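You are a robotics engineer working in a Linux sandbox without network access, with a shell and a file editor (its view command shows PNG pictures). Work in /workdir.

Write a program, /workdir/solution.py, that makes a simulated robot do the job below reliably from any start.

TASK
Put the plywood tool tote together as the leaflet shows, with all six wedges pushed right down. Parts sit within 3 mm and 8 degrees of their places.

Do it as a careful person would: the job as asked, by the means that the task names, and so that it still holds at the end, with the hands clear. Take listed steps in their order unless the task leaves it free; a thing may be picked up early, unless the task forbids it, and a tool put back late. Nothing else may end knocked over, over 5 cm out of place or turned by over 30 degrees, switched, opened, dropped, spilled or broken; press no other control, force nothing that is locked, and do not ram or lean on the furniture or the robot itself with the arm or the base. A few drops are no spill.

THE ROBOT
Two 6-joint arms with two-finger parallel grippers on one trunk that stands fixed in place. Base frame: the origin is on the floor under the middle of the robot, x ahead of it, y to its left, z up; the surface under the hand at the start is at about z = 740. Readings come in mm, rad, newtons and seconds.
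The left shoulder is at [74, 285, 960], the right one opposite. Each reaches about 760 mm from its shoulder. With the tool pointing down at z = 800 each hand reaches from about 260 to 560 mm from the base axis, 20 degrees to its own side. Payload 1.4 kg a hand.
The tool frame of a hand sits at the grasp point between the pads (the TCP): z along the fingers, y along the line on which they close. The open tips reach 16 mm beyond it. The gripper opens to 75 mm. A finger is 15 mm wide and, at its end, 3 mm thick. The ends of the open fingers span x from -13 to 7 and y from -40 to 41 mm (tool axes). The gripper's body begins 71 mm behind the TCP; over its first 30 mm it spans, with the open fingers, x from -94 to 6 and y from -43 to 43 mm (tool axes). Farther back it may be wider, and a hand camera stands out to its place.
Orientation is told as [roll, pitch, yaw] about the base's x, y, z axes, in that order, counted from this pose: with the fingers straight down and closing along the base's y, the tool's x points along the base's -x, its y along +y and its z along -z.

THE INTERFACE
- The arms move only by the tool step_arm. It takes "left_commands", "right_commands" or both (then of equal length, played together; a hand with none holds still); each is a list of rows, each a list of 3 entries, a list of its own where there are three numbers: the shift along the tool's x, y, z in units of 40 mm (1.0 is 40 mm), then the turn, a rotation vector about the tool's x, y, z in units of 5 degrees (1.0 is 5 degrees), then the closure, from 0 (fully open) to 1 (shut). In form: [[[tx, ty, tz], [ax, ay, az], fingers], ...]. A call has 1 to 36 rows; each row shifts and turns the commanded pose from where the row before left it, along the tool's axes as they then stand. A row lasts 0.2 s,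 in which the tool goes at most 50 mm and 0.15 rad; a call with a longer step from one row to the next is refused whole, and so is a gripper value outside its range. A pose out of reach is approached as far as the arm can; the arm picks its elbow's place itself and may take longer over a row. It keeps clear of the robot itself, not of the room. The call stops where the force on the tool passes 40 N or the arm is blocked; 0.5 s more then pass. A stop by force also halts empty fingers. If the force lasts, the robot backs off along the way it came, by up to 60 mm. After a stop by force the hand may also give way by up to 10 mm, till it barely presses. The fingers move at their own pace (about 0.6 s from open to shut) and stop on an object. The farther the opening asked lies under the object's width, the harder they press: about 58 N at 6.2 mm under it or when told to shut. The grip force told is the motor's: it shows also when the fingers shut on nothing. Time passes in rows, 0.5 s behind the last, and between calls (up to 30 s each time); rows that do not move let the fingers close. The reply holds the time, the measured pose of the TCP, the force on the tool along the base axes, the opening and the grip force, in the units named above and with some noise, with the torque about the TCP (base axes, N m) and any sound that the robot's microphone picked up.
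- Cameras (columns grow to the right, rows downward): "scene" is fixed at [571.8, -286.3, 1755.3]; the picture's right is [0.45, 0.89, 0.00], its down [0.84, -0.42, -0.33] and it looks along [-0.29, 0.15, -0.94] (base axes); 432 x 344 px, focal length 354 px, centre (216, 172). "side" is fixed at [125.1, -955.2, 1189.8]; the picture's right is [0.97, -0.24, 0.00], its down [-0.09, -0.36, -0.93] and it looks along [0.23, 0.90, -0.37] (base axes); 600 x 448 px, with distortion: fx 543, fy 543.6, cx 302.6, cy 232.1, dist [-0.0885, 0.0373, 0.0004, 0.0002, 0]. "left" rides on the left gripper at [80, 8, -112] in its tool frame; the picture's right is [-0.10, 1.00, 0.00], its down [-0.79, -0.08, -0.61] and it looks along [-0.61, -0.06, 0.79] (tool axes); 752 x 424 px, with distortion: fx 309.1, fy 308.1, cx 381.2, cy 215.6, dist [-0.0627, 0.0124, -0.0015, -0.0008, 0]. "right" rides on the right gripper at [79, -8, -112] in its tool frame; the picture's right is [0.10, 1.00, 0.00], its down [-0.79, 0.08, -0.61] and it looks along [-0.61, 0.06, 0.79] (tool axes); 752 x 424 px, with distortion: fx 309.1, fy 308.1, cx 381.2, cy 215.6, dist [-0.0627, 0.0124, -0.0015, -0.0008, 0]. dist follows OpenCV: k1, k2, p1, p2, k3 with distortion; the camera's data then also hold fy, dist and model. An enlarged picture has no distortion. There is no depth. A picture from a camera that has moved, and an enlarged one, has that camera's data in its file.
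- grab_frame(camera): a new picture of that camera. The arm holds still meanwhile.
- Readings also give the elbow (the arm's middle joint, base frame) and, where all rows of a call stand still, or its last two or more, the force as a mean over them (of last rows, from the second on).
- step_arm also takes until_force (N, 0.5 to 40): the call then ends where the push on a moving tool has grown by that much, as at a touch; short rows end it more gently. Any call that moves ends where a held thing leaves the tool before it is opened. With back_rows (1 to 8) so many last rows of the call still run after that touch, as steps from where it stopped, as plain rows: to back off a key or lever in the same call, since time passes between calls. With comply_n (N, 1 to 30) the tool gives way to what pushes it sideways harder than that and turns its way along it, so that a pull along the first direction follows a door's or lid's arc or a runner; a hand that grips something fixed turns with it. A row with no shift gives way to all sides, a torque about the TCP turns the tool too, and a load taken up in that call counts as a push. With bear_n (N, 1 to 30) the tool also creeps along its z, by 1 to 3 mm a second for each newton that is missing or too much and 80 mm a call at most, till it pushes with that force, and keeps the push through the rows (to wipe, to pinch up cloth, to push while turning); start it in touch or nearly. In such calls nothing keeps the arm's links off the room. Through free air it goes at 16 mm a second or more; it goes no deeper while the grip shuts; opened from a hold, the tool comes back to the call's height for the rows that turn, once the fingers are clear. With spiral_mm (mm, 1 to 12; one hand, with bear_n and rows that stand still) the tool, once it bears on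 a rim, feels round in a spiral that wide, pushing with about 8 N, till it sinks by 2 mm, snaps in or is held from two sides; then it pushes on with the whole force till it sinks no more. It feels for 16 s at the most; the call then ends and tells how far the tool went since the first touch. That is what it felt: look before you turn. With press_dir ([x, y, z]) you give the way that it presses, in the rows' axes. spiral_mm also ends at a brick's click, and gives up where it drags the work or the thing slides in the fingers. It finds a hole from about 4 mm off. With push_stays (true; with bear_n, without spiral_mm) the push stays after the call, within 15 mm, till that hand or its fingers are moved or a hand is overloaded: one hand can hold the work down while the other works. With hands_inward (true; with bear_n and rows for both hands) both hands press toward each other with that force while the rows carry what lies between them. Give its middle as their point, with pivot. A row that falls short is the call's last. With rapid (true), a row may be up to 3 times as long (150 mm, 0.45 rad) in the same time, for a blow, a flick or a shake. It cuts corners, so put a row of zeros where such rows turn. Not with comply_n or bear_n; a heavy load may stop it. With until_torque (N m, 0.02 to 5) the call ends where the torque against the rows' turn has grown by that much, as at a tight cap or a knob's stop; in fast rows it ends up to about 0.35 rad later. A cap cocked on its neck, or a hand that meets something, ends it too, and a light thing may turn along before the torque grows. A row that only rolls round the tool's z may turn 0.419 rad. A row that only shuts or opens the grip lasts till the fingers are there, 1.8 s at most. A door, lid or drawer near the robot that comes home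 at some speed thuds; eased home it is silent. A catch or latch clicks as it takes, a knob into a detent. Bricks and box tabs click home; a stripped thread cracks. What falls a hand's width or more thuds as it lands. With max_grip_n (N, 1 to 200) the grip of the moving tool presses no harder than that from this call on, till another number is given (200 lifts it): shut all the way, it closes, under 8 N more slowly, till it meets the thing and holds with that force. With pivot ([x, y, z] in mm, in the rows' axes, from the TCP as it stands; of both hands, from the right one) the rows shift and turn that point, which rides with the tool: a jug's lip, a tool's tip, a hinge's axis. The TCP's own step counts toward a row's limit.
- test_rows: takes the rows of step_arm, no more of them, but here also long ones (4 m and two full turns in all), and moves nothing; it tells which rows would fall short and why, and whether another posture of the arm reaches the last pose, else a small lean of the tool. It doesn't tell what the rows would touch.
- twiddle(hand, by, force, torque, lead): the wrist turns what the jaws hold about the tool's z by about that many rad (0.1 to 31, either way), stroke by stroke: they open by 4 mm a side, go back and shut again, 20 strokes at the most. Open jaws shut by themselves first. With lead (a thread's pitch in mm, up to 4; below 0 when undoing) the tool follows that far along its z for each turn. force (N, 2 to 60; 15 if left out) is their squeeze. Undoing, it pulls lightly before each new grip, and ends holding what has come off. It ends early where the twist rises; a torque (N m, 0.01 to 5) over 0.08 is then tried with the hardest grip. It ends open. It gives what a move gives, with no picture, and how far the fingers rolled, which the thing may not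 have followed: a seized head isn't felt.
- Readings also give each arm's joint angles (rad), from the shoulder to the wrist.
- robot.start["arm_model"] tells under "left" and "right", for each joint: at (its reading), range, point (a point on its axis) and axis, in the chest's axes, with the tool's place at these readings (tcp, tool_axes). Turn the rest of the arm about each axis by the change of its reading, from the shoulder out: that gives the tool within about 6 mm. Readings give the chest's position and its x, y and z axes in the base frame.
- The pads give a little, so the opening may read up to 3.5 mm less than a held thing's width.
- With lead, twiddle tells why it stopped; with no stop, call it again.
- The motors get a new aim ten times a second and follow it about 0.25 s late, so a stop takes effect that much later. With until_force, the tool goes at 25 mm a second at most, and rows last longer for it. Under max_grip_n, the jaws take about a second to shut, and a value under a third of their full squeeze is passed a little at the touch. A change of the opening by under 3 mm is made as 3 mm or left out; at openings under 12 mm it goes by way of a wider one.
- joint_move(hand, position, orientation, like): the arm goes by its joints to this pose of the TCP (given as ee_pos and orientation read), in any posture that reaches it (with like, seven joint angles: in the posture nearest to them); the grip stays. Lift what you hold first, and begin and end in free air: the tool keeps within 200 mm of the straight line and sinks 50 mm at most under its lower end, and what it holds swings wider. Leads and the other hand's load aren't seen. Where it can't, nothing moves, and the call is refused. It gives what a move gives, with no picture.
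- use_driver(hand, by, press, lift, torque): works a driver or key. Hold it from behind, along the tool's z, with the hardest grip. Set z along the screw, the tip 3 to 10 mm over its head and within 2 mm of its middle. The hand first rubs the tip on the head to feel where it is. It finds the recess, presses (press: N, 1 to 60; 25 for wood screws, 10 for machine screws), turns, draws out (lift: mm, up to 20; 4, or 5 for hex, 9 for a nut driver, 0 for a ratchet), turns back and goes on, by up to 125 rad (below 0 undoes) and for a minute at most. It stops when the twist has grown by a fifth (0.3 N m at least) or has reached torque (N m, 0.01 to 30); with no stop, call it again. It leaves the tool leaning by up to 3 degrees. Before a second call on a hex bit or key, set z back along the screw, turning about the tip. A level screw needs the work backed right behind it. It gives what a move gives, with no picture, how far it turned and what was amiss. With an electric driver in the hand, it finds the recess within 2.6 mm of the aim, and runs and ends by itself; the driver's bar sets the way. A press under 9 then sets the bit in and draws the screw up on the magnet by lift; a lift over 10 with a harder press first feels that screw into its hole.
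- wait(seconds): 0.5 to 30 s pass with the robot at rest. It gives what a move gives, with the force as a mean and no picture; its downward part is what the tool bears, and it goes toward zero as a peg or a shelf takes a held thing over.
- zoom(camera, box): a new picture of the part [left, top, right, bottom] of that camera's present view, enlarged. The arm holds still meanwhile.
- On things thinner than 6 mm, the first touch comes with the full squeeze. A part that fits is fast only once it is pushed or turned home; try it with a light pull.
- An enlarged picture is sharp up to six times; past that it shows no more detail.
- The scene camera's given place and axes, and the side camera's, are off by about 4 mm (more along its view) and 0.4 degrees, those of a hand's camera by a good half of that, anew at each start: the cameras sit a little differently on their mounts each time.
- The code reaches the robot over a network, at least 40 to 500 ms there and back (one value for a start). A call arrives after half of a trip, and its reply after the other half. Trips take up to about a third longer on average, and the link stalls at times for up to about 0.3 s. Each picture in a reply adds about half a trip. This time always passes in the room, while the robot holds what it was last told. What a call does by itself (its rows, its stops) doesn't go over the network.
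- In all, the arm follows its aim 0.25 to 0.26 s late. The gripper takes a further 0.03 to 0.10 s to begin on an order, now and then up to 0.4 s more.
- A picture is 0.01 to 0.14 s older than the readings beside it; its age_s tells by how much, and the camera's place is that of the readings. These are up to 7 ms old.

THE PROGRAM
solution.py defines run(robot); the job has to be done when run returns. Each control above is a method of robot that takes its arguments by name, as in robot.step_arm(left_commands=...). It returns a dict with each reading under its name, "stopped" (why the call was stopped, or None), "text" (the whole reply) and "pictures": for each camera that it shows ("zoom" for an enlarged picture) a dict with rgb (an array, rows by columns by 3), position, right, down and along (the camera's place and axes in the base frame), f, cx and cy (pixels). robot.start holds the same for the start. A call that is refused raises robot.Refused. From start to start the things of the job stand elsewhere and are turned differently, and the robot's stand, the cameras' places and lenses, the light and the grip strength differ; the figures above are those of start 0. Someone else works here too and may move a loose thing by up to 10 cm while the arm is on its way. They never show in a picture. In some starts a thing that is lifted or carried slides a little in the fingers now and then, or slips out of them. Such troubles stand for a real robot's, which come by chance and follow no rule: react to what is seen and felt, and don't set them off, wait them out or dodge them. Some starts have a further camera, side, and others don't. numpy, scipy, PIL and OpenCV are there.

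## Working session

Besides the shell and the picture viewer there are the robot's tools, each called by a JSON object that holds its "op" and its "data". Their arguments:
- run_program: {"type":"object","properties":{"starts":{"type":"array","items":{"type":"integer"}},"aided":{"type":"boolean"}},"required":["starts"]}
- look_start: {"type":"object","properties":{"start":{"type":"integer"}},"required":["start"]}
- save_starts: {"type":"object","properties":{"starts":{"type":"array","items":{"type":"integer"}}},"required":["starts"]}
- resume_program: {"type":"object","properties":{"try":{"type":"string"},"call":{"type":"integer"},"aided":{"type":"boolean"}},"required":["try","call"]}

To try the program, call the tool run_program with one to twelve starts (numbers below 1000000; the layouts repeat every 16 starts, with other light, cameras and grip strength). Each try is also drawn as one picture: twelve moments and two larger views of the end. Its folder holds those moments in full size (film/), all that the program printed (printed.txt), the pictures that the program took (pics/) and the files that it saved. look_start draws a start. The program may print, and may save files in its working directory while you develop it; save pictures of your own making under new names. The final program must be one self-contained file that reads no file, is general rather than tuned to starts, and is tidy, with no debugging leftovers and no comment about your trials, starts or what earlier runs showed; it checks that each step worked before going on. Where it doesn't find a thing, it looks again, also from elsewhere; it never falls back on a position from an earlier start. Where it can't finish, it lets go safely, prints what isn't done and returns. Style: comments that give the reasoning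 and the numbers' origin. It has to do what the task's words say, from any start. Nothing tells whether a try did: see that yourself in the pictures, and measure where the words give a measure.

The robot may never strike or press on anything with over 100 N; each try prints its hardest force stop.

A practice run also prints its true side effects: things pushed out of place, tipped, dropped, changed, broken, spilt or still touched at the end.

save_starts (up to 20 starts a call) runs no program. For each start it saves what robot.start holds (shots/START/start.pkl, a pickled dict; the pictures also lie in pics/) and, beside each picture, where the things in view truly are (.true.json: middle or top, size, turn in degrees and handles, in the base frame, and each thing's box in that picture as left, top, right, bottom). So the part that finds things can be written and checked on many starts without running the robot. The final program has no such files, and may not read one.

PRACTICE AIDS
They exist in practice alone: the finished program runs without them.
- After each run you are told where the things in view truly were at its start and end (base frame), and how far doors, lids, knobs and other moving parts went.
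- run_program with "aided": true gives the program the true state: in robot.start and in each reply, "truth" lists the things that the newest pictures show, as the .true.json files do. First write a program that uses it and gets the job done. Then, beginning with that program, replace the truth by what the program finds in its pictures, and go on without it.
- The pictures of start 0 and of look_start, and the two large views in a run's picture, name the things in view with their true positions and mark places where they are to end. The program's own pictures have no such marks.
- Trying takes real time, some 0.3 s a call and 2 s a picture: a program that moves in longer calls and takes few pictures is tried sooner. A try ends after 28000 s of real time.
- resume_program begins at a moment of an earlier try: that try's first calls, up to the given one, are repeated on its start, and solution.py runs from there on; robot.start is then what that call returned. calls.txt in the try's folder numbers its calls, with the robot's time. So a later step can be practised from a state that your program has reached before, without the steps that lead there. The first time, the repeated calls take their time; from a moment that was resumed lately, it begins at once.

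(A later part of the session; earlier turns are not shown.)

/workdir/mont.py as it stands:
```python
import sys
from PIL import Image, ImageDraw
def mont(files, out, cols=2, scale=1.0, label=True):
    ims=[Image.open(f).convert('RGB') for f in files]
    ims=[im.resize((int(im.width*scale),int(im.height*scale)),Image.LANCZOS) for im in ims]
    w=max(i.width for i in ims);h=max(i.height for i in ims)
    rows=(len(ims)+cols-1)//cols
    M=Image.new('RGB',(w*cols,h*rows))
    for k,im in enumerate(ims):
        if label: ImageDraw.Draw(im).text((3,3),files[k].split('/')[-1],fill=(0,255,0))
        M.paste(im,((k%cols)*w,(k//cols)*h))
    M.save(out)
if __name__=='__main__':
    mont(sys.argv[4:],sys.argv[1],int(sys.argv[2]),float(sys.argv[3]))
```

View /workdir/tmp/m1.png

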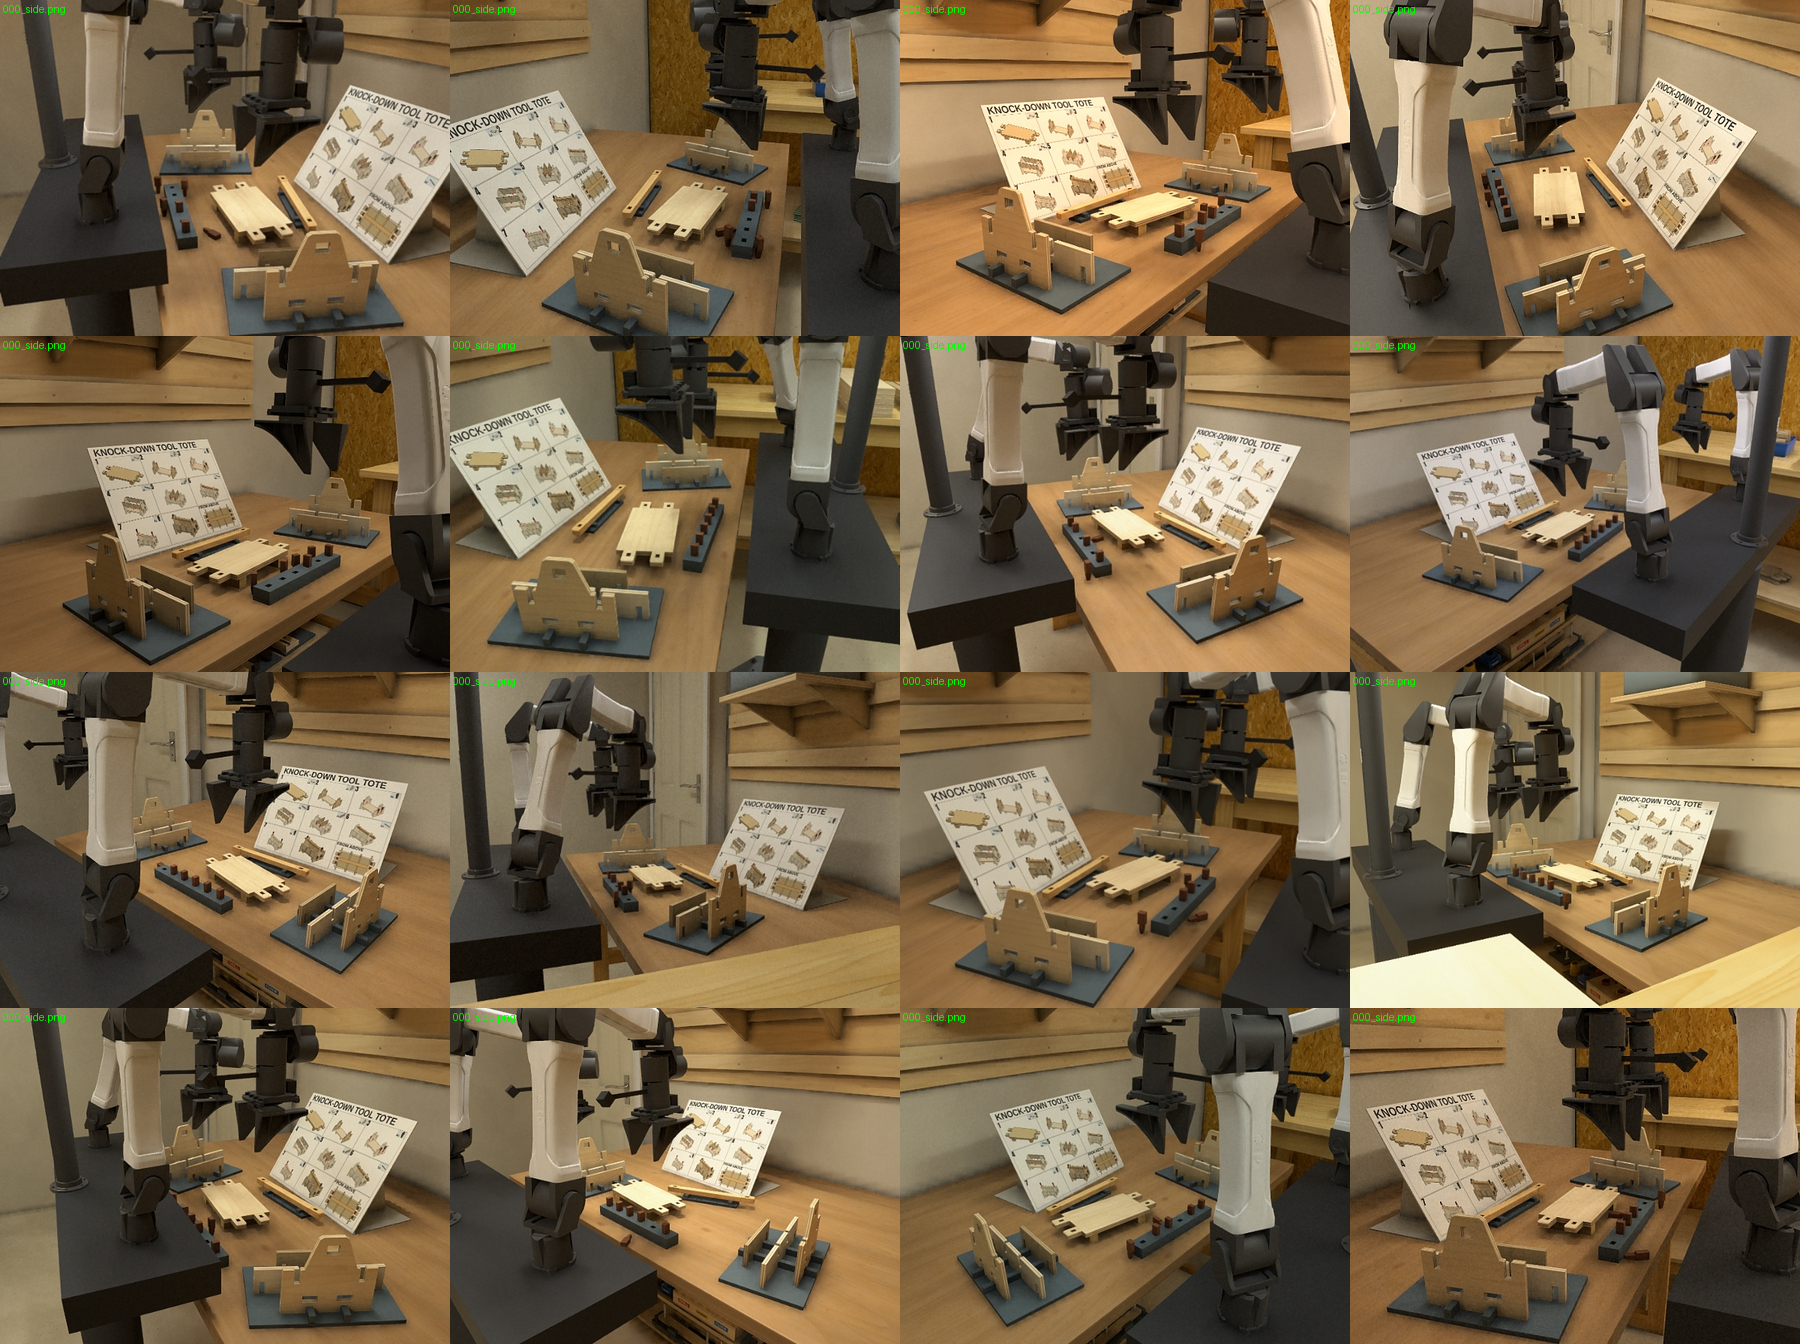

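```bash
cd /workdir && cat > solution.py <<'EOF'
import numpy as np, pickle, os, time, sys
from scipy.spatial.transform import Rotation as Rot
np.set_printoptions(precision=2,suppress=True,linewidth=200)
R0=np.diag([-1.,1,-1])
def RR(o): return Rot.from_euler('xyz',o).as_matrix()@R0
def run(robot):
    print(os.getcwd(), os.listdir('.'), os.cpu_count(), sys.version, os.path.exists('/workdir/mont.py'))
    t=time.process_time(); a=np.random.rand(1000,1000); b=a@a; print('mm',time.process_time()-t)
    def show(r,tag):
        print(tag,r['time'],r['right_ee_pos'],np.degrees(r['right_orientation']),r['right_wrist_force'],r['right_finger_gap'],np.degrees(r['right_joint angles']),r['stopped'],list(r.get('pictures',{})))
    show(robot.start,'start')
    t=time.time()
    r=robot.step_arm(right_commands=[[[0,0,0],[0,0,0],0]]); show(r,'zero'); print(r['text'], r.keys(), time.time()-t)
    for i in range(3):
        r=robot.step_arm(right_commands=[[[0,0,0],[0,0,0],0]]); show(r,'zero')
    r=robot.step_arm(right_commands=[[[-1,0,0],[0,0,0],0]]*3); show(r,'x+120')
    r=robot.wait(seconds=1); show(r,'wait'); print(r['text'])
    for i in range(3):
        r=robot.step_arm(right_commands=[[[0,0,0],[0,0,0],0]]); show(r,'zero')
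    for i in range(8):
        r=robot.step_arm(right_commands=[[[0,1/40,0],[0,0,0],0]]); show(r,'y+1')
    for i in range(12):
        r=robot.step_arm(right_commands=[[[0,-1/40,0],[0,0,0],0]]); show(r,'y-1')
    for i in range(8):
        r=robot.step_arm(right_commands=[[[0,0,1/40],[0,0,0],0]]); show(r,'z-1')
    for i in range(12):
        r=robot.step_arm(right_commands=[[[0,0,-1/40],[0,0,0],0]]); show(r,'z+1')
    for i in range(8):
        r=robot.step_arm(right_commands=[[[-1/40,0,0],[0,0,0],0]]); show(r,'x+1')
    for i in range(12):
        r=robot.step_arm(right_commands=[[[1/40,0,0],[0,0,0],0]]); show(r,'x-1')
    for i in range(6):
        r=robot.step_arm(right_commands=[[[0,0,0],[0,0,.1],0]]); show(r,'rz+.5')
    for i in range(10):
        r=robot.step_arm(right_commands=[[[0,0,0],[0,0,-.1],0]]); show(r,'rz-.5')
    print(time.time()-t)
    r=robot.test_rows(right_commands=[[[-10,0,3],[0,0,0],0]]); print(r)
    t=time.time();r=robot.grab_frame(camera='right'); print(r['text'],r.keys(),time.time()-t)
EOF
```

```text
(no output)
```

{"op": "run_program", "data": {"starts": [0]}}

```text
start 0: the program ran to its end; ended at 79 s after 87 calls; force stops 0; side effects: none; picture: runs/003_start0/film.png
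truly, at the start (base frame, mm): tote floor middle [372.0, -170.0, 758.0], turned -85.0 degrees; handle bar middle [495.0, -148.0, 767.0], turned -97.0 degrees; tote end middle [362.0, 258.0, 824.0], turned -12.0 degrees; tote side middle [350.0, 205.0, 776.0], turned -12.0 degrees; tote divider middle [338.0, 151.0, 776.0], turned -12.0 degrees; tote end middle [379.0, -508.0, 824.0], turned -9.0 degrees; tote side middle [387.0, -454.0, 776.0], turned -9.0 degrees; tote divider middle [396.0, -399.0, 776.0], turned -9.0 degrees; wedge middle [187.0, 28.0, 763.0], turned -118.0 degrees; wedge middle [252.0, -7.0, 763.0], turned -114.0 degrees; wedge middle [188.0, -106.0, 763.0], turned 28.0 degrees; wedge middle [220.0, -143.0, 770.0], turned -90.0 degrees; wedge middle [276.0, -216.0, 746.0], turned -10.0 degrees; wedge middle [220.0, -235.0, 770.0], turned -90.0 degrees; right panel holder middle [387.0, -454.0, 752.0], turned -99.0 degrees; wedge block middle [220.0, -120.0, 754.0], turned -90.0 degrees
truly, at the end (base frame, mm): tote floor middle [372.0, -170.0, 758.0], turned -85.0 degrees; handle bar middle [495.0, -148.0, 767.0], turned -97.0 degrees; tote end middle [362.0, 258.0, 824.0], turned -12.0 degrees; tote side middle [350.0, 205.0, 776.0], turned -12.0 degrees; tote divider middle [338.0, 151.0, 776.0], turned -12.0 degrees; tote end middle [379.0, -508.0, 824.0], turned -9.0 degrees; tote side middle [387.0, -454.0, 776.0], turned -9.0 degrees; tote divider middle [396.0, -399.0, 776.0], turned -9.0 degrees; wedge middle [187.0, 28.0, 763.0], turned -118.0 degrees; wedge middle [252.0, -7.0, 763.0], turned -114.0 degrees; wedge middle [188.0, -106.0, 763.0], turned 28.0 degrees; wedge middle [220.0, -143.0, 770.0], turned -90.0 degrees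; wedge middle [276.0, -216.0, 746.0], turned -10.0 degrees; wedge middle [220.0, -235.0, 770.0], turned -90.0 degrees; right panel holder middle [387.0, -454.0, 752.0], turned -99.0 degrees; wedge block middle [220.0, -120.0, 754.0], turned -90.0 degrees
77.2] [-0.63  0.29  0.4 ] [2.0, -0.5, 1.3] 75.0 [-7.51 34.38  0.   60.39 85.49 90.58 -7.91] None []
rz+.5 65.5 [428.9, -356.2, 977.1] [-0.69  0.52 -0.11] [0.5, 0.9, -0.1] 75.0 [-7.51 34.38  0.   60.39 85.6  90.7  -7.39] None []
rz+.5 66.4 [429.1, -356.2, 977.1] [-0.57  0.4  -0.11] [0.7, 0.0, 0.8] 75.0 [-7.51 34.38  0.   60.39 85.49 90.7  -7.39] None []
rz+.5 67.3 [428.9, -356.0, 977.1] [-0.63  0.46 -0.52] [-1.1, -0.4, -0.3] 75.0 [-7.51 34.38  0.   60.39 85.6  90.7  -6.99] None []
rz+.5 68.2 [428.8, -357.3, 977.3] [-0.63  0.29 -1.43] [1.3, 0.3, -0.3] 75.0 [-7.79 34.32  0.   60.39 85.49 90.58 -6.47] None []
rz+.5 69.1 [428.6, -357.0, 977.1] [-0.57  0.4  -1.66] [0.2, -0.2, -0.4] 75.0 [-7.79 34.38  0.   60.39 85.6  90.7  -6.07] None []
rz-.5 70.0 [428.6, -356.9, 977.2] [-0.57  0.4  -1.6 ] [-1.3, 0.8, 0.1] 75.0 [-7.79 34.38  0.   60.39 85.6  90.7  -6.07] None []
rz-.5 70.9 [428.7, -356.9, 977.2] [-0.57  0.4  -1.66] [-0.5, 1.6, -0.7] 75.0 [-7.79 34.38  0.   60.39 85.6  90.7  -6.07] None []
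rz-.5 71.8 [428.7, -356.9, 977.3] [-0.63  0.4  -1.38] [0.0, 0.0, -0.6] 75.0 [-7.79 34.38  0.   60.39 85.6  90.7  -6.42] None []
rz-.5 72.7 [428.8, -357.0, 977.3] [-0.57  0.4  -0.57] [-0.5, 0.5, -1.0] 75.0 [-7.68 34.32  0.   60.39 85.49 90.7  -7.1 ] None []
rz-.5 73.6 [428.8, -357.0, 977.3] [-0.57  0.4  -0.57] [0.2, 0.4, 0.4] 75.0 [-7.68 34.32  0.   60.39 85.6  90.7  -7.1 ] None []
rz-.5 74.5 [429.0, -356.6, 977.6] [-0.57  0.29  0.11] [2.3, 0.7, 0.9] 75.0 [-7.51 34.32  0.   60.39 85.49 90.7  -7.62] None []
rz-.5 75.4 [429.0, -357.7, 977.6] [-0.57  0.4   0.8 ] [1.6, 1.1, 0.6] 75.0 [-7.62 34.32  0.   60.39 85.49 90.7  -8.42] None []
rz-.5 76.3 [429.2, -357.9, 977.5] [-0.63  0.29  1.38] [1.1, -0.1, 0.7] 75.0 [-7.62 34.32  0.   60.39 85.49 90.7  -8.88] None []
rz-.5 77.2 [429.1, -357.7, 977.5] [-0.57  0.4   1.38] [1.2, 0.1, 0.0] 75.0 [-7.51 34.32  0.   60.39 85.49 90.7  -8.88] None []
rz-.5 78.2 [429.2, -357.8, 977.5] [-0.57  0.4   1.89] [0.8, 0.2, -0.5] 75.0 [-7.51 34.32  0.   60.39 85.49 90.7  -9.4 ] None []
63.686540365219116
{'stopped': None, 'text': 'right hand would fall short: row 1 (row 1: joint 4 at its end (1 is at the shoulder); short by 391.0 mm and 0.0 rad; no clear posture reaches the last pose from here)', 'right hand would fall short': 'row 1 (row 1: joint 4 at its end (1 is at the shoulder); short by 391.0 mm and 0.0 rad; no clear posture reaches the last pose from here)', 'pictures': {}}
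taken dict_keys(['stopped', 'text', 'taken', 'pictures']) 1.1351020336151123
```

```bash
cd /workdir && cat runs/*/printed.txt | tail -n +62 | cut -c1-400; ls runs
```

```text
right_joint angles: [-0.175, 0.105, 0.0, 1.73, 1.299, 1.583, -0.187]
right_elbow: [107.0, -308.2, 1222.9]
right joints allow a turn about the tool's z of: [2.269, -1.92]
chest position: [0.0, 0.0, 960.1]
chest axes: [[1.0, 0.0, 0.0], [0.0, 1.0, 0.0], [0.0, 0.0, 1.0]] dict_keys(['stopped', 'text', 'time', 'left_ee_pos', 'left_orientation', 'left_wrist_force', 'left_mean force', 'left_torque', 'left_finger_gap', 'left_gripper_force', 'left_joint angles', 'left_elbow', 'right_ee_pos', 'right_orientation', 'right_wrist_force', 'right_mean force', 'right_torque', 'right_finger_gap', 'right_gripper_forc
zero 1.8 [312.7, -355.0, 975.9] [-0.8  -0.34  0.69] [0.7, -0.5, 0.0] 75.0 [-10.03   6.02   0.    99.12  74.43  90.7  -10.71] None []
zero 2.7 [312.7, -355.0, 975.9] [-0.8  -0.34  0.69] [-0.9, 0.3, 0.4] 75.0 [-10.03   6.02   0.    99.12  74.43  90.7  -10.71] None []
zero 3.6 [312.7, -355.0, 975.9] [-0.8  -0.34  0.57] [0.2, -0.6, -0.1] 75.0 [-10.03   6.02   0.    99.12  74.43  90.7  -10.71] None []
x+120 5.0 [431.1, -355.6, 977.4] [-0.8  -0.8   0.69] [-3.1, 0.3, -1.0] 75.0 [-7.28 33.4   0.   61.82 83.88 90.7  -8.02] None []
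wait 6.7 [431.3, -355.8, 977.9] [-0.8  -0.92  0.69] [-2.1, 0.1, -1.0] 75.0 [-7.28 33.52  0.   61.48 84.11 90.58 -8.02] None []
time: 6.7
left_ee_pos: [273.1, 24.5, 977.3]
left_orientation: [-0.002, -0.012, -0.003]
left_wrist_force: [0.0, 0.3, 0.0]
left_mean force: [-0.05, 0.05, -0.11]
left_torque: [0.03, -0.02, 0.0]
left_finger_gap: 75.0
left_gripper_force: 0.0
left_joint angles: [0.824, 0.4, 0.0, 1.353, 1.381, 1.578, 0.82]
left_elbow: [142.9, 209.9, 1203.0]
right_ee_pos: [431.3, -355.8, 977.9]
right_orientation: [-0.014, -0.016, 0.012]
right_wrist_force: [-2.1, 0.1, -1.0]
right_mean force: [-2.44, -0.1, -1.06]
right_torque: [0.0, -0.05, -0.02]
right_finger_gap: 75.0
right_gripper_force: 0.0
right_joint angles: [-0.127, 0.585, 0.0, 1.073, 1.468, 1.581, -0.14]
right_elbow: [223.9, -321.0, 1179.9]
chest position: [0.0, 0.0, 960.1]
chest axes: [[1.0, 0.0, 0.0], [0.0, 1.0, 0.0], [0.0, 0.0, 1.0]]
zero 7.5 [431.4, -355.8, 977.9] [-0.8  -0.92  0.69] [-2.4, 1.0, -0.7] 75.0 [-7.28 33.52  0.   61.48 84.11 90.58 -8.02] None []
zero 8.5 [431.4, -355.7, 977.9] [-0.8  -0.92  0.69] [-2.6, 0.9, -1.3] 75.0 [-7.28 33.52  0.   61.42 84.11 90.58 -8.02] None []
zero 9.4 [431.5, -355.7, 977.9] [-0.8  -0.92  0.69] [-2.3, -0.2, -1.3] 75.0 [-7.28 33.52  0.   61.42 84.11 90.58 -8.02] None []
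y+1 10.3 [431.8, -354.2, 978.0] [-0.8  -0.92  0.69] [-1.7, -0.2, -0.8] 75.0 [-7.1  33.52  0.   61.42 84.   90.58 -7.79] None []
y+1 11.2 [431.8, -354.1, 977.9] [-0.8  -0.8   0.69] [-3.6, 0.7, -1.1] 75.0 [-7.1  33.58  0.   61.31 84.11 90.58 -7.79] None []
y+1 12.1 [432.3, -352.2, 978.7] [-0.8  -0.8   0.69] [-1.7, 0.4, -0.5] 75.0 [-6.82 33.69  0.   60.91 84.4  90.58 -7.62] None []
y+1 13.0 [432.4, -351.7, 978.7] [-0.8  -0.8   0.69] [-0.9, -0.3, -0.8] 75.0 [-6.82 33.69  0.   60.91 84.4  90.58 -7.51] None []
y+1 13.9 [432.4, -351.0, 978.4] [-0.8  -0.8   0.69] [-2.2, -0.9, -0.9] 75.0 [-6.59 33.69  0.   60.91 84.51 90.58 -7.28] None []
y+1 14.8 [432.7, -349.4, 978.8] [-0.8  -0.92  0.69] [-0.2, -0.2, 1.1] 75.0 [-6.42 33.69  0.   60.91 84.4  90.58 -7.22] None []
y+1 15.7 [432.6, -349.0, 978.6] [-0.69 -0.8   0.69] [-1.7, -0.7, -0.8] 75.0 [-6.42 33.69  0.   60.91 84.51 90.58 -7.1 ] None []
y+1 16.6 [433.1, -348.1, 978.9] [-0.8  -0.86  0.69] [0.5, -0.1, 0.8] 75.0 [-6.3  33.69  0.   60.91 84.4  90.58 -6.99] None []
y-1 17.5 [432.9, -348.2, 978.7] [-0.69 -0.8   0.69] [-1.0, -0.2, 0.3] 75.0 [-6.3  33.8   0.   60.91 84.51 90.58 -6.99] None []
y-1 18.4 [432.9, -348.6, 978.7] [-0.69 -0.8   0.69] [-0.2, 0.7, 0.0] 75.0 [-6.3  33.8   0.   60.91 84.51 90.58 -6.99] None []
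y-1 19.3 [432.9, -349.0, 978.7] [-0.69 -0.8   0.57] [-0.9, -0.7, -1.1] 75.0 [-6.42 33.8   0.   60.91 84.51 90.58 -6.99] None []
y-1 20.2 [432.5, -349.8, 978.5] [-0.69 -0.8   0.46] [-3.6, 0.2, -1.1] 75.0 [-6.47 33.8   0.   60.79 84.51 90.58 -6.99] None []
y-1 21.1 [432.6, -350.1, 978.3] [-0.69 -0.69  0.52] [-2.1, 0.4, -0.7] 75.0 [-6.47 33.8   0.   60.79 84.51 90.58 -7.1 ] None []
y-1 22.0 [432.7, -350.3, 978.3] [-0.69 -0.8   0.52] [-2.2, -0.1, -0.3] 75.0 [-6.59 33.8   0.   60.79 84.51 90.58 -7.1 ] None []
y-1 22.9 [432.6, -350.7, 978.5] [-0.8  -0.8   0.52] [-1.3, 0.2, -2.1] 75.0 [-6.59 33.92  0.   60.79 84.51 90.58 -7.1 ] None []
y-1 23.8 [432.7, -351.1, 978.5] [-0.8  -0.8   0.52] [-1.1, 0.9, -0.4] 75.0 [-6.7  33.92  0.   60.79 84.51 90.58 -7.22] None []
y-1 24.7 [432.8, -352.4, 978.3] [-0.8  -0.8   0.52] [-1.3, 0.7, -1.7] 75.0 [-6.88 33.92  0.   60.68 84.51 90.7  -7.39] None []
y-1 25.6 [432.6, -353.7, 978.3] [-0.8  -0.8   0.52] [-1.8, 1.0, -0.4] 75.0 [-6.99 33.92  0.   60.68 84.51 90.7  -7.51] None []
y-1 26.5 [432.4, -354.9, 977.9] [-0.8  -0.69  0.52] [-2.2, 1.3, -1.0] 75.0 [-7.22 33.98  0.   60.68 84.51 90.7  -7.68] None []
y-1 27.4 [432.4, -354.9, 978.0] [-0.8  -0.69  0.52] [-1.6, 0.0, -0.6] 75.0 [-7.22 33.98  0.   60.68 84.51 90.7  -7.68] None []
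z-1 28.4 [432.8, -356.0, 978.0] [-0.8  -0.8   0.52] [-0.2, -0.3, 0.7] 75.0 [-7.28 33.98  0.   60.62 84.51 90.7  -7.79] None []
z-1 29.3 [432.7, -356.1, 978.1] [-0.8  -0.8   0.52] [-0.6, 0.5, -0.4] 75.0 [-7.28 33.98  0.   60.62 84.51 90.7  -7.79] None []
z-1 30.2 [432.9, -356.3, 978.0] [-0.8  -0.8   0.52] [0.8, -0.3, -0.3] 75.0 [-7.39 33.98  0.   60.62 84.4  90.7  -7.91] None []
z-1 31.1 [432.7, -356.2, 976.9] [-0.8  -0.69  0.52] [1.7, -0.2, 1.0] 75.0 [-7.39 33.98  0.   60.91 84.28 90.7  -7.91] None []
z-1 32.0 [433.1, -356.1, 976.4] [-0.8  -0.8   0.52] [0.8, 0.0, 0.7] 75.0 [-7.28 33.98  0.   60.91 84.11 90.7  -7.91] None []
z-1 33.0 [432.2, -355.9, 973.2] [-0.69 -0.4   0.52] [-0.8, -0.3, 0.4] 75.0 [-7.28 34.09  0.   61.71 83.71 90.7  -7.91] None []
z-1 33.9 [432.8, -356.1, 973.1] [-0.69 -0.57  0.52] [0.7, 0.0, 0.3] 75.0 [-7.39 34.09  0.   61.71 83.59 90.7  -7.91] None []
z-1 34.8 [433.1, -356.5, 972.2] [-0.8  -0.69  0.46] [0.6, 0.1, 1.3] 75.0 [-7.39 33.98  0.   61.88 83.31 90.7  -7.91] None []
z+1 35.7 [432.6, -356.4, 972.3] [-0.69 -0.57  0.52] [-0.1, -0.3, 0.0] 75.0 [-7.39 33.98  0.   61.88 83.42 90.7  -7.91] None []
z+1 36.6 [432.5, -356.0, 972.0] [-0.69 -0.52  0.52] [-2.2, -0.3, -0.6] 75.0 [-7.39 34.09  0.   61.88 83.42 90.7  -7.91] None []
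z+1 37.5 [432.5, -356.1, 972.2] [-0.69 -0.52  0.52] [-1.9, 1.0, -1.5] 75.0 [-7.39 33.98  0.   61.88 83.42 90.7  -7.91] None []
z+1 38.4 [432.2, -356.1, 972.9] [-0.69 -0.52  0.52] [-1.3, 0.4, -0.9] 75.0 [-7.39 33.98  0.   61.82 83.59 90.7  -7.91] None []
z+1 39.3 [432.5, -356.2, 973.9] [-0.69 -0.57  0.52] [-2.5, 0.6, -0.8] 75.0 [-7.39 33.98  0.   61.48 83.82 90.7  -7.91] None []
z+1 40.2 [433.0, -356.6, 976.0] [-0.8  -0.69  0.52] [0.0, -0.2, -0.7] 75.0 [-7.39 33.98  0.   61.02 84.11 90.7  -7.91] None []
z+1 41.1 [432.5, -356.4, 976.1] [-0.69 -0.63  0.52] [-2.8, -0.1, -0.8] 75.0 [-7.39 34.09  0.   61.02 84.28 90.7  -7.91] None []
z+1 42.0 [432.4, -356.4, 977.5] [-0.8  -0.57  0.52] [-2.1, 1.0, -0.6] 75.0 [-7.39 33.98  0.   60.68 84.51 90.7  -7.91] None []
z+1 42.9 [432.3, -356.3, 978.6] [-0.8  -0.69  0.52] [-1.3, 1.0, -0.6] 75.0 [-7.39 34.09  0.   60.39 84.68 90.7  -7.91] None []
z+1 43.8 [432.6, -356.6, 980.1] [-0.8  -0.69  0.52] [-2.1, 0.8, -0.1] 75.0 [-7.39 34.09  0.   59.87 85.08 90.7  -7.91] None []
z+1 44.7 [432.6, -356.3, 980.1] [-0.8  -0.69  0.63] [-1.3, 0.6, -0.6] 75.0 [-7.39 34.09  0.   59.87 85.08 90.7  -7.91] None []
z+1 45.6 [432.3, -356.5, 981.7] [-0.8  -0.69  0.52] [-1.3, 0.0, -0.5] 75.0 [-7.39 34.21  0.   59.47 85.49 90.7  -7.91] None []
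x+1 46.5 [432.7, -356.5, 982.1] [-0.8  -0.8   0.52] [-1.4, -0.9, -1.4] 75.0 [-7.39 34.32  0.   59.3  85.6  90.7  -7.91] None []
x+1 47.4 [433.9, -356.5, 982.8] [-0.8  -0.8   0.52] [-2.3, 1.0, -0.9] 75.0 [-7.39 34.61  0.   58.5  85.89 90.7  -7.91] None []
x+1 48.3 [435.0, -356.9, 982.3] [-0.8  -0.8   0.52] [-2.9, 0.0, -0.4] 75.0 [-7.39 35.01  0.   57.98 86.12 90.7  -7.91] None []
x+1 49.2 [436.4, -356.9, 982.3] [-0.8  -0.8   0.52] [-2.3, 1.3, -1.1] 75.0 [-7.39 35.41  0.   57.41 86.29 90.7  -7.91] None []
x+1 50.1 [436.5, -356.9, 982.3] [-0.8  -0.8   0.52] [-2.7, 0.1, -0.6] 75.0 [-7.39 35.41  0.   57.41 86.29 90.7  -7.91] None []
x+1 51.0 [437.9, -356.7, 981.8] [-0.8  -0.74  0.52] [-1.3, 0.3, -0.9] 75.0 [-7.39 35.81  0.   56.78 86.52 90.7  -7.91] None []
x+1 51.9 [439.4, -357.1, 982.6] [-0.8  -0.8   0.52] [-2.0, 0.6, -0.1] 75.0 [-7.39 36.33  0.   55.81 86.97 90.7  -7.91] None []
x+1 52.8 [440.0, -357.0, 982.7] [-0.8  -0.8   0.63] [-2.2, 0.0, -1.7] 75.0 [-7.28 36.5   0.   55.52 86.97 90.7  -7.91] None []
x-1 53.7 [440.2, -357.2, 982.7] [-0.8  -0.92  0.52] [-1.0, -0.3, 0.2] 75.0 [-7.39 36.5   0.   55.52 86.97 90.7  -7.91] None []
x-1 54.6 [440.3, -357.2, 982.8] [-0.8  -0.92  0.63] [-0.1, 0.3, 1.3] 75.0 [-7.28 36.5   0.   55.52 86.97 90.7  -7.91] None []
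x-1 55.5 [439.8, -357.3, 982.0] [-0.8  -0.69  0.52] [0.9, 0.7, 0.9] 75.0 [-7.39 36.5   0.   55.69 86.97 90.7  -7.91] None []
x-1 56.5 [437.5, -356.3, 979.1] [-0.69  0.    0.63] [3.4, -0.8, 1.9] 75.0 [-7.28 36.5   0.   56.49 86.92 90.7  -7.91] None []
x-1 57.4 [436.2, -357.1, 977.8] [-0.57  0.29  0.52] [3.3, -0.8, 1.5] 75.0 [-7.39 36.5   0.   56.89 86.92 90.7  -7.91] None []
x-1 58.3 [435.5, -357.0, 976.9] [-0.57  0.52  0.52] [2.9, 0.5, 0.2] 75.0 [-7.39 36.38  0.   57.18 86.8  90.7  -7.91] None []
x-1 59.2 [434.2, -356.4, 977.2] [-0.57  0.52  0.52] [2.5, -0.9, 1.4] 75.0 [-7.39 35.92  0.   57.98 86.52 90.7  -7.91] None []
x-1 60.1 [433.3, -356.7, 976.5] [-0.57  0.63  0.52] [3.0, -0.9, 0.4] 75.0 [-7.39 35.81  0.   58.38 86.29 90.7  -7.91] None []
x-1 61.0 [432.4, -356.4, 976.9] [-0.57  0.63  0.52] [1.6, 0.6, 0.4] 75.0 [-7.39 35.58  0.   58.61 86.4  90.7  -7.91] None []
x-1 61.9 [431.6, -356.2, 977.0] [-0.57  0.52  0.63] [1.9, -1.3, 1.1] 75.0 [-7.39 35.18  0.   59.19 86.   90.7  -7.91] None []
x-1 62.8 [430.4, -356.4, 977.5] [-0.57  0.52  0.52] [3.7, -0.6, 0.3] 75.0 [-7.39 34.89  0.   59.59 85.89 90.7  -8.02] None []
x-1 63.7 [429.0, -356.5, 977.5] [-0.57  0.63  0.52] [2.9, 0.0, 0.4] 75.0 [-7.51 34.61  0.   60.1  85.89 90.7  -8.02] None []
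rz+.5 64.6 [429.4, -356.6, 977.2] [-0.63  0.29  0.4 ] [2.0, -0.5, 1.3] 75.0 [-7.51 34.38  0.   60.39 85.49 90.58 -7.91] None []
rz+.5 65.5 [428.9, -356.2, 977.1] [-0.69  0.52 -0.11] [0.5, 0.9, -0.1] 75.0 [-7.51 34.38  0.   60.39 85.6  90.7  -7.39] None []
rz+.5 66.4 [429.1, -356.2, 977.1] [-0.57  0.4  -0.11] [0.7, 0.0, 0.8] 75.0 [-7.51 34.38  0.   60.39 85.49 90.7  -7.39] None []
rz+.5 67.3 [428.9, -356.0, 977.1] [-0.63  0.46 -0.52] [-1.1, -0.4, -0.3] 75.0 [-7.51 34.38  0.   60.39 85.6  90.7  -6.99] None []
rz+.5 68.2 [428.8, -357.3, 977.3] [-0.63  0.29 -1.43] [1.3, 0.3, -0.3] 75.0 [-7.79 34.32  0.   60.39 85.49 90.58 -6.47] None []
rz+.5 69.1 [428.6, -357.0, 977.1] [-0.57  0.4  -1.66] [0.2, -0.2, -0.4] 75.0 [-7.79 34.38  0.   60.39 85.6  90.7  -6.07] None []
rz-.5 70.0 [428.6, -356.9, 977.2] [-0.57  0.4  -1.6 ] [-1.3, 0.8, 0.1] 75.0 [-7.79 34.38  0.   60.39 85.6  90.7  -6.07] None []
rz-.5 70.9 [428.7, -356.9, 977.2] [-0.57  0.4  -1.66] [-0.5, 1.6, -0.7] 75.0 [-7.79 34.38  0.   60.39 85.6  90.7  -6.07] None []
rz-.5 71.8 [428.7, -356.9, 977.3] [-0.63  0.4  -1.38] [0.0, 0.0, -0.6] 75.0 [-7.79 34.38  0.   60.39 85.6  90.7  -6.42] None []
rz-.5 72.7 [428.8, -357.0, 977.3] [-0.57  0.4  -0.57] [-0.5, 0.5, -1.0] 75.0 [-7.68 34.32  0.   60.39 85.49 90.7  -7.1 ] None []
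rz-.5 73.6 [428.8, -357.0, 977.3] [-0.57  0.4  -0.57] [0.2, 0.4, 0.4] 75.0 [-7.68 34.32  0.   60.39 85.6  90.7  -7.1 ] None []
rz-.5 74.5 [429.0, -356.6, 977.6] [-0.57  0.29  0.11] [2.3, 0.7, 0.9] 75.0 [-7.51 34.32  0.   60.39 85.49 90.7  -7.62] None []
rz-.5 75.4 [429.0, -357.7, 977.6] [-0.57  0.4   0.8 ] [1.6, 1.1, 0.6] 75.0 [-7.62 34.32  0.   60.39 85.49 90.7  -8.42] None []
rz-.5 76.3 [429.2, -357.9, 977.5] [-0.63  0.29  1.38] [1.1, -0.1, 0.7] 75.0 [-7.62 34.32  0.   60.39 85.49 90.7  -8.88] None []
rz-.5 77.2 [429.1, -357.7, 977.5] [-0.57  0.4   1.38] [1.2, 0.1, 0.0] 75.0 [-7.51 34.32  0.   60.39 85.49 90.7  -8.88] None []
rz-.5 78.2 [429.2, -357.8, 977.5] [-0.57  0.4   1.89] [0.8, 0.2, -0.5] 75.0 [-7.51 34.32  0.   60.39 85.49 90.7  -9.4 ] None []
63.686540365219116
{'stopped': None, 'text': 'right hand would fall short: row 1 (row 1: joint 4 at its end (1 is at the shoulder); short by 391.0 mm and 0.0 rad; no clear posture reaches the last pose from here)', 'right hand would fall short': 'row 1 (row 1: joint 4 at its end (1 is at the shoulder); short by 391.0 mm and 0.0 rad; no clear posture reaches the last pose from here)', 'pictures': {}}
taken dict_keys(['stopped', 'text', 'taken', 'pictures']) 1.1351020336151123
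002_start0
003_start0
```

```bash
cd /workdir && head -3 runs/003_start0/printed.txt | cut -c1-400; which gcc g++ cc clang; python3 -m pip list 2>/dev/null
```

```text
/workdir/runs/003_start0 ['.link', 'solution.py', 'printed.txt', 'pics'] 2 3.13.15 (main, Aug  5 2026, 12:25:43) [GCC 15.3.0] True
mm 0.055266292999999966
start 0.0 [312.6, -355.1, 975.9] [-0.69 -0.29  0.63] [-0.3, 0.2, 0.5] 75.0 [-10.08   6.02   0.    99.12  74.43  90.7  -10.71] None ['scene', 'right', 'left', 'side']which: no gcc in (/usr/local/sbin:/usr/local/bin:/usr/sbin:/usr/bin:/sbin:/bin)
which: no g++ in (/usr/local/sbin:/usr/local/bin:/usr/sbin:/usr/bin:/sbin:/bin)
which: no cc in (/usr/local/sbin:/usr/local/bin:/usr/sbin:/usr/bin:/sbin:/bin)
which: no clang in (/usr/local/sbin:/usr/local/bin:/usr/sbin:/usr/bin:/sbin:/bin)
```

```bash
cd /workdir && mkdir -p dev && cat > dev/basic.py <<'EOF'
import numpy as np, pickle, os, time, sys
from scipy.spatial.transform import Rotation as Rot
np.set_printoptions(precision=2,suppress=True,linewidth=200)
R0=np.diag([-1.,1,-1])
def RR(o): return Rot.from_euler('xyz',o).as_matrix()@R0
def T_(R,p):
    T=np.eye(4);T[:3,:3]=R;T[:3,3]=p;return T
def pose(p,yaw=0,pitch=0,roll=0):
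    return T_(RR(np.radians([roll,pitch,yaw])),p)
class Arm:
    def __init__(s,robot,side):
        s.robot=robot;s.side=side;s.r=robot.start;s.cmd=s.meas();s.grip=0;s.log=[]
    def meas(s): return T_(RR(s.r[s.side+'_orientation']),s.r[s.side+'_ee_pos'])
    def rows(s,T,mm=30,rad=0.12):
        D=np.linalg.inv(s.cmd)@T
        rv=Rot.from_matrix(D[:3,:3]).as_rotvec()
        n=int(max(1,np.ceil(np.linalg.norm(D[:3,3])/mm),np.ceil(np.linalg.norm(rv)/rad)))
        out=[]
        for k in range(n):
            Rk=Rot.from_rotvec(rv*k/n).as_matrix()
            out.append([list(Rk.T@D[:3,3]/n/40),list(np.degrees(rv)/n/5),s.grip])
        return out
    def go(s,T,mm=30,**k):
        rows=s.rows(T,mm)
        for i in range(0,len(rows),36):
            s.r=s.robot.step_arm(**{s.side+'_commands':rows[i:i+36]},**k)
        s.cmd=T.copy()
        E=np.linalg.inv(T)@s.meas()
        print(s.side,'go',T[:3,3],'err',s.meas()[:3,3]-T[:3,3],np.degrees(Rot.from_matrix(E[:3,:3]).as_rotvec()),s.r['stopped'] or '', 'F',s.r[s.side+'_wrist_force'])
        return s.r
    def setgrip(s,g,**k):
        s.grip=g
        s.r=s.robot.step_arm(**{s.side+'_commands':[[[0,0,0],[0,0,0],g]]*2},**k)
        print(s.side,'grip',s.r[s.side+'_finger_gap'],s.r[s.side+'_gripper_force'])
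    def look(s,target,dist,az,el):
        # camera looks at target from azimuth az (direction of view), el below horizon
        T=pose([0,0,0],az,pitch=el-52.2)
        sg=1 if s.side=='left' else -1
        c=np.array([80,8*sg,-112]);a=np.array([-.61,-.06*sg,.79])
        T[:3,3]=np.array(target)-T[:3,:3]@(c+a*dist)
        return T
def zoom_at(robot,cam,pic,P,half):
    d=np.array(P)-pic['position'];z=d@pic['along']
    u=pic['cx']+pic['f']*(d@pic['right'])/z;v=pic['cy']+pic['f']*(d@pic['down'])/z
    H,W=pic['rgb'].shape[:2]
    hw=max(half*pic['f']/z,W/12);hh=hw*H/W
    u=np.clip(u,hw,W-hw);v=np.clip(v,hh,H-hh)
    return robot.zoom(camera=cam,box=[int(u-hw),int(v-hh),int(u+hw),int(v+hh)])['pictures']['zoom']
EOF
cat > solution.py <<'EOF'
import sys; sys.path.insert(0,'/workdir/dev')
from basic import *
def run(robot):
    R=Arm(robot,'right');L=Arm(robot,'left')
    log=[]
    def snap(cam,pts=()):
        p=robot.grab_frame(camera=cam)['pictures'][cam]; log.append((cam,p,R.r,L.r))
        for P,h in pts:
            z=zoom_at(robot,cam,p,P,h); log.append((cam+'z',z,R.r,L.r))
    L.go(pose([330,330,1020],0))
    snap('side',[(R.meas()[:3,3]+[20,0,80],200)])
    R.setgrip(1)
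    snap('side',[(R.meas()[:3,3]+[20,0,80],200)])
    snap('right')
    R.setgrip(0)
    R.go(pose([312,-355,976],90))
    snap('side',[(R.meas()[:3,3]+[0,20,80],200)])
    R.setgrip(0.8)
    snap('side',[(R.meas()[:3,3]+[0,20,80],200)])
    snap('right')
    R.setgrip(0)
    R.go(pose([312,-355,976],-90))
    snap('side',[(R.meas()[:3,3]+[0,-20,80],200)])
    R.go(pose([312,-355,976],0))
    R.go(pose([312,-200,900],0))
    R.go(pose([312,-200,840],0))
    snap('right',[([276,-216,746],35),([372,-285,776],60),([220,-235,780],40)])
    R.go(pose([250,-130,860],70,-10))
    snap('right',[([252,-7,763],45),([188,-106,763],45),([220,-143,770],45),([187,28,763],45)])
    R.go(pose([400,-170,880],0))
    snap('right',[([372,-170,776],160),([380,-280,776],70),([362,-60,776],70)])
    R.go(pose([500,-230,860],0))
    snap('right',[([480,-265,776],50)])
    R.go(pose([400,-170,950],0))
    pickle.dump(log,open('log.pkl','wb'))
EOF
```

```text
(no output)
```

{"op": "run_program", "data": {"starts": [0], "aided": true}}

```text
start 0: the program ran to its end; ended at 43 s after 41 calls; force stops 0; side effects: none; picture: runs/004_start0/film.png
truly, at the start (base frame, mm): tote floor middle [372.0, -170.0, 758.0], turned -85.0 degrees; handle bar middle [495.0, -148.0, 767.0], turned -97.0 degrees; tote end middle [362.0, 258.0, 824.0], turned -12.0 degrees; tote side middle [350.0, 205.0, 776.0], turned -12.0 degrees; tote divider middle [338.0, 151.0, 776.0], turned -12.0 degrees; tote end middle [379.0, -508.0, 824.0], turned -9.0 degrees; tote side middle [387.0, -454.0, 776.0], turned -9.0 degrees; tote divider middle [396.0, -399.0, 776.0], turned -9.0 degrees; wedge middle [187.0, 28.0, 763.0], turned -118.0 degrees; wedge middle [252.0, -7.0,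 763.0], turned -114.0 degrees; wedge middle [188.0, -106.0, 763.0], turned 28.0 degrees; wedge middle [220.0, -143.0, 770.0], turned -90.0 degrees; wedge middle [276.0, -216.0, 746.0], turned -10.0 degrees; wedge middle [220.0, -235.0, 770.0], turned -90.0 degrees; right panel holder middle [387.0, -454.0, 752.0], turned -99.0 degrees; wedge block middle [220.0, -120.0, 754.0], turned -90.0 degrees
truly, at the end (base frame, mm): tote floor middle [372.0, -170.0, 758.0], turned -85.0 degrees; handle bar middle [495.0, -148.0, 767.0], turned -97.0 degrees; tote end middle [362.0, 258.0, 824.0], turned -12.0 degrees; tote side middle [350.0, 205.0, 776.0], turned -12.0 degrees; tote divider middle [338.0, 151.0, 776.0], turned -12.0 degrees; tote end middle [379.0, -508.0, 824.0], turned -9.0 degrees; tote side middle [387.0, -454.0, 776.0], turned -9.0 degrees; tote divider middle [396.0, -399.0, 776.0], turned -9.0 degrees; wedge middle [187.0, 28.0, 763.0], turned -118.0 degrees; wedge middle [252.0, -7.0, 763.0], turned -114.0 degrees; wedge middle [188.0, -106.0, 763.0], turned 28.0 degrees; wedge middle [220.0, -143.0, 770.0], turned -90.0 degrees; wedge middle [276.0, -216.0, 746.0], turned -10.0 degrees; wedge middle [220.0, -235.0, 770.0], turned -90.0 degrees; handle rest middle [495.0, -148.0, 749.0], turned -97.0 degrees; wedge block middle [220.0, -120.0, 754.0], turned -90.0 degrees
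left go [ 330.  330. 1020.] err [-1.8  0.2 -0.8] [-0.63 -0.52  0.11]  F [-1.8, 0.9, -2.0]
right grip 0.0 44.0
right grip 74.9 0.0
right go [ 312. -355.  976.] err [ 3.5 -1.5 -0.3] [-0.    0.17  0.62]  F [1.2, 0.4, 1.2]
right grip 15.1 0.0
right grip 74.5 0.0
right go [ 312. -355.  976.] err [ 2.2  0.3 -0.2] [ 0.46 -0.   -0.5 ]  F [0.1, -0.4, 0.7]
right go [ 312. -355.  976.] err [-0.9 -0.7 -0.5] [ 0.17 -0.11  0.92]  F [-0.4, -0.4, 0.5]
right go [ 312. -200.  900.] err [ 2.1 -0.4  4.1] [-0.4  -0.46  0.17]  F [1.0, -0.9, 0.7]
right go [ 312. -200.  840.] err [3.9 1.  4.1] [-0.51 -0.57  0.17]  F [1.6, 0.3, 1.7]
right go [ 250. -130.  860.] err [ 2.8 -2.2 -1.4] [0.17 0.6  1.  ]  F [0.7, -0.2, -1.1]
right go [ 400. -170.  880.] err [-0.2  1.5  1.7] [-0.57 -0.28 -0.8 ]  F [-2.7, -0.4, -1.1]
right go [ 500. -230.  860.] err [1.2 1.8 2.7] [-0.4  -0.63  0.17]  F [-4.6, -0.5, 0.2]
right go [ 400. -170.  950.] err [ 5.3 -0.4 -2.9] [-0.4   0.11  0.  ]  F [2.0, 1.2, 0.1]
```

```bash
cd /workdir && ls runs/004_start0/pics/*.png | xargs -n1 basename | tr '\n' ' '; python3 - <<'EOF'
import pickle
from PIL import Image
log=pickle.load(open('runs/004_start0/log.pkl','rb'))
for i,(c,p,r,l) in enumerate(log):
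    Image.fromarray(p['rgb']).save(f'tmp/a{i:02d}_{c}.png'); print(i,c,p['rgb'].shape,p['f'],p['cx'],p['cy'])
EOF
python3 mont.py tmp/m1.png 3 1 tmp/a0*sidez.png tmp/a1[01]*sidez.png tmp/a04*
```

```text
000_left.png 000_right.png 000_scene.png 000_side.png 002_side.png 003_zoom.png 006_side.png 007_zoom.png 008_right.png 012_side.png 013_zoom.png 015_side.png 016_zoom.png 017_right.png 022_side.png 023_zoom.png 028_right.png 029_zoom.png 030_zoom.png 031_zoom.png 034_right.png 035_zoom.png 036_zoom.png 037_zoom.png 038_zoom.png 040_right.png 041_zoom.png 042_zoom.png 044_zoom.png 046_right.png 047_zoom.png 0 side (448, 600, 3) 543.0 302.6 232.1
1 sidez (447, 600, 3) 928.7 216.8 393.2
2 side (448, 600, 3) 543.0 302.6 232.1
3 sidez (447, 600, 3) 928.7 216.8 393.2
4 right (424, 752, 3) 309.1 381.2 215.6
5 side (448, 600, 3) 543.0 302.6 232.1
6 sidez (447, 600, 3) 949.1 248.4 401.0
7 side (448, 600, 3) 543.0 302.6 232.1
8 sidez (447, 600, 3) 950.8 251.1 400.4
9 right (424, 752, 3) 309.1 381.2 215.6
10 side (448, 600, 3) 543.0 302.6 232.1
11 sidez (447, 600, 3) 897.8 236.5 380.0
12 right (424, 752, 3) 309.1 381.2 215.6
13 rightz (421, 752, 3) 1724.5 508.5 1141.0
14 rightz (421, 752, 3) 1325.4 941.2 271.6
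15 rightz (421, 752, 3) 1096.5 626.6 798.8
16 right (424, 752, 3) 309.1 381.2 215.6
17 rightz (421, 752, 3) 1837.3 145.5 171.3
18 rightz (421, 752, 3) 1617.5 -198.5 771.3
19 rightz (421, 752, 3) 1440.4 125.8 883.8
20 rightz (421, 752, 3) 1787.4 -277.0 99.8
21 right (424, 752, 3) 309.1 381.2 215.6
22 rightz (421, 752, 3) 447.5 374.4 331.6
23 rightz (421, 752, 3) 956.6 932.3 694.1
24 rightz (421, 752, 3) 989.5 -186.3 681.0
25 right (424, 752, 3) 309.1 381.2 215.6
26 rightz (421, 752, 3) 1340.1 633.7 789.8
```

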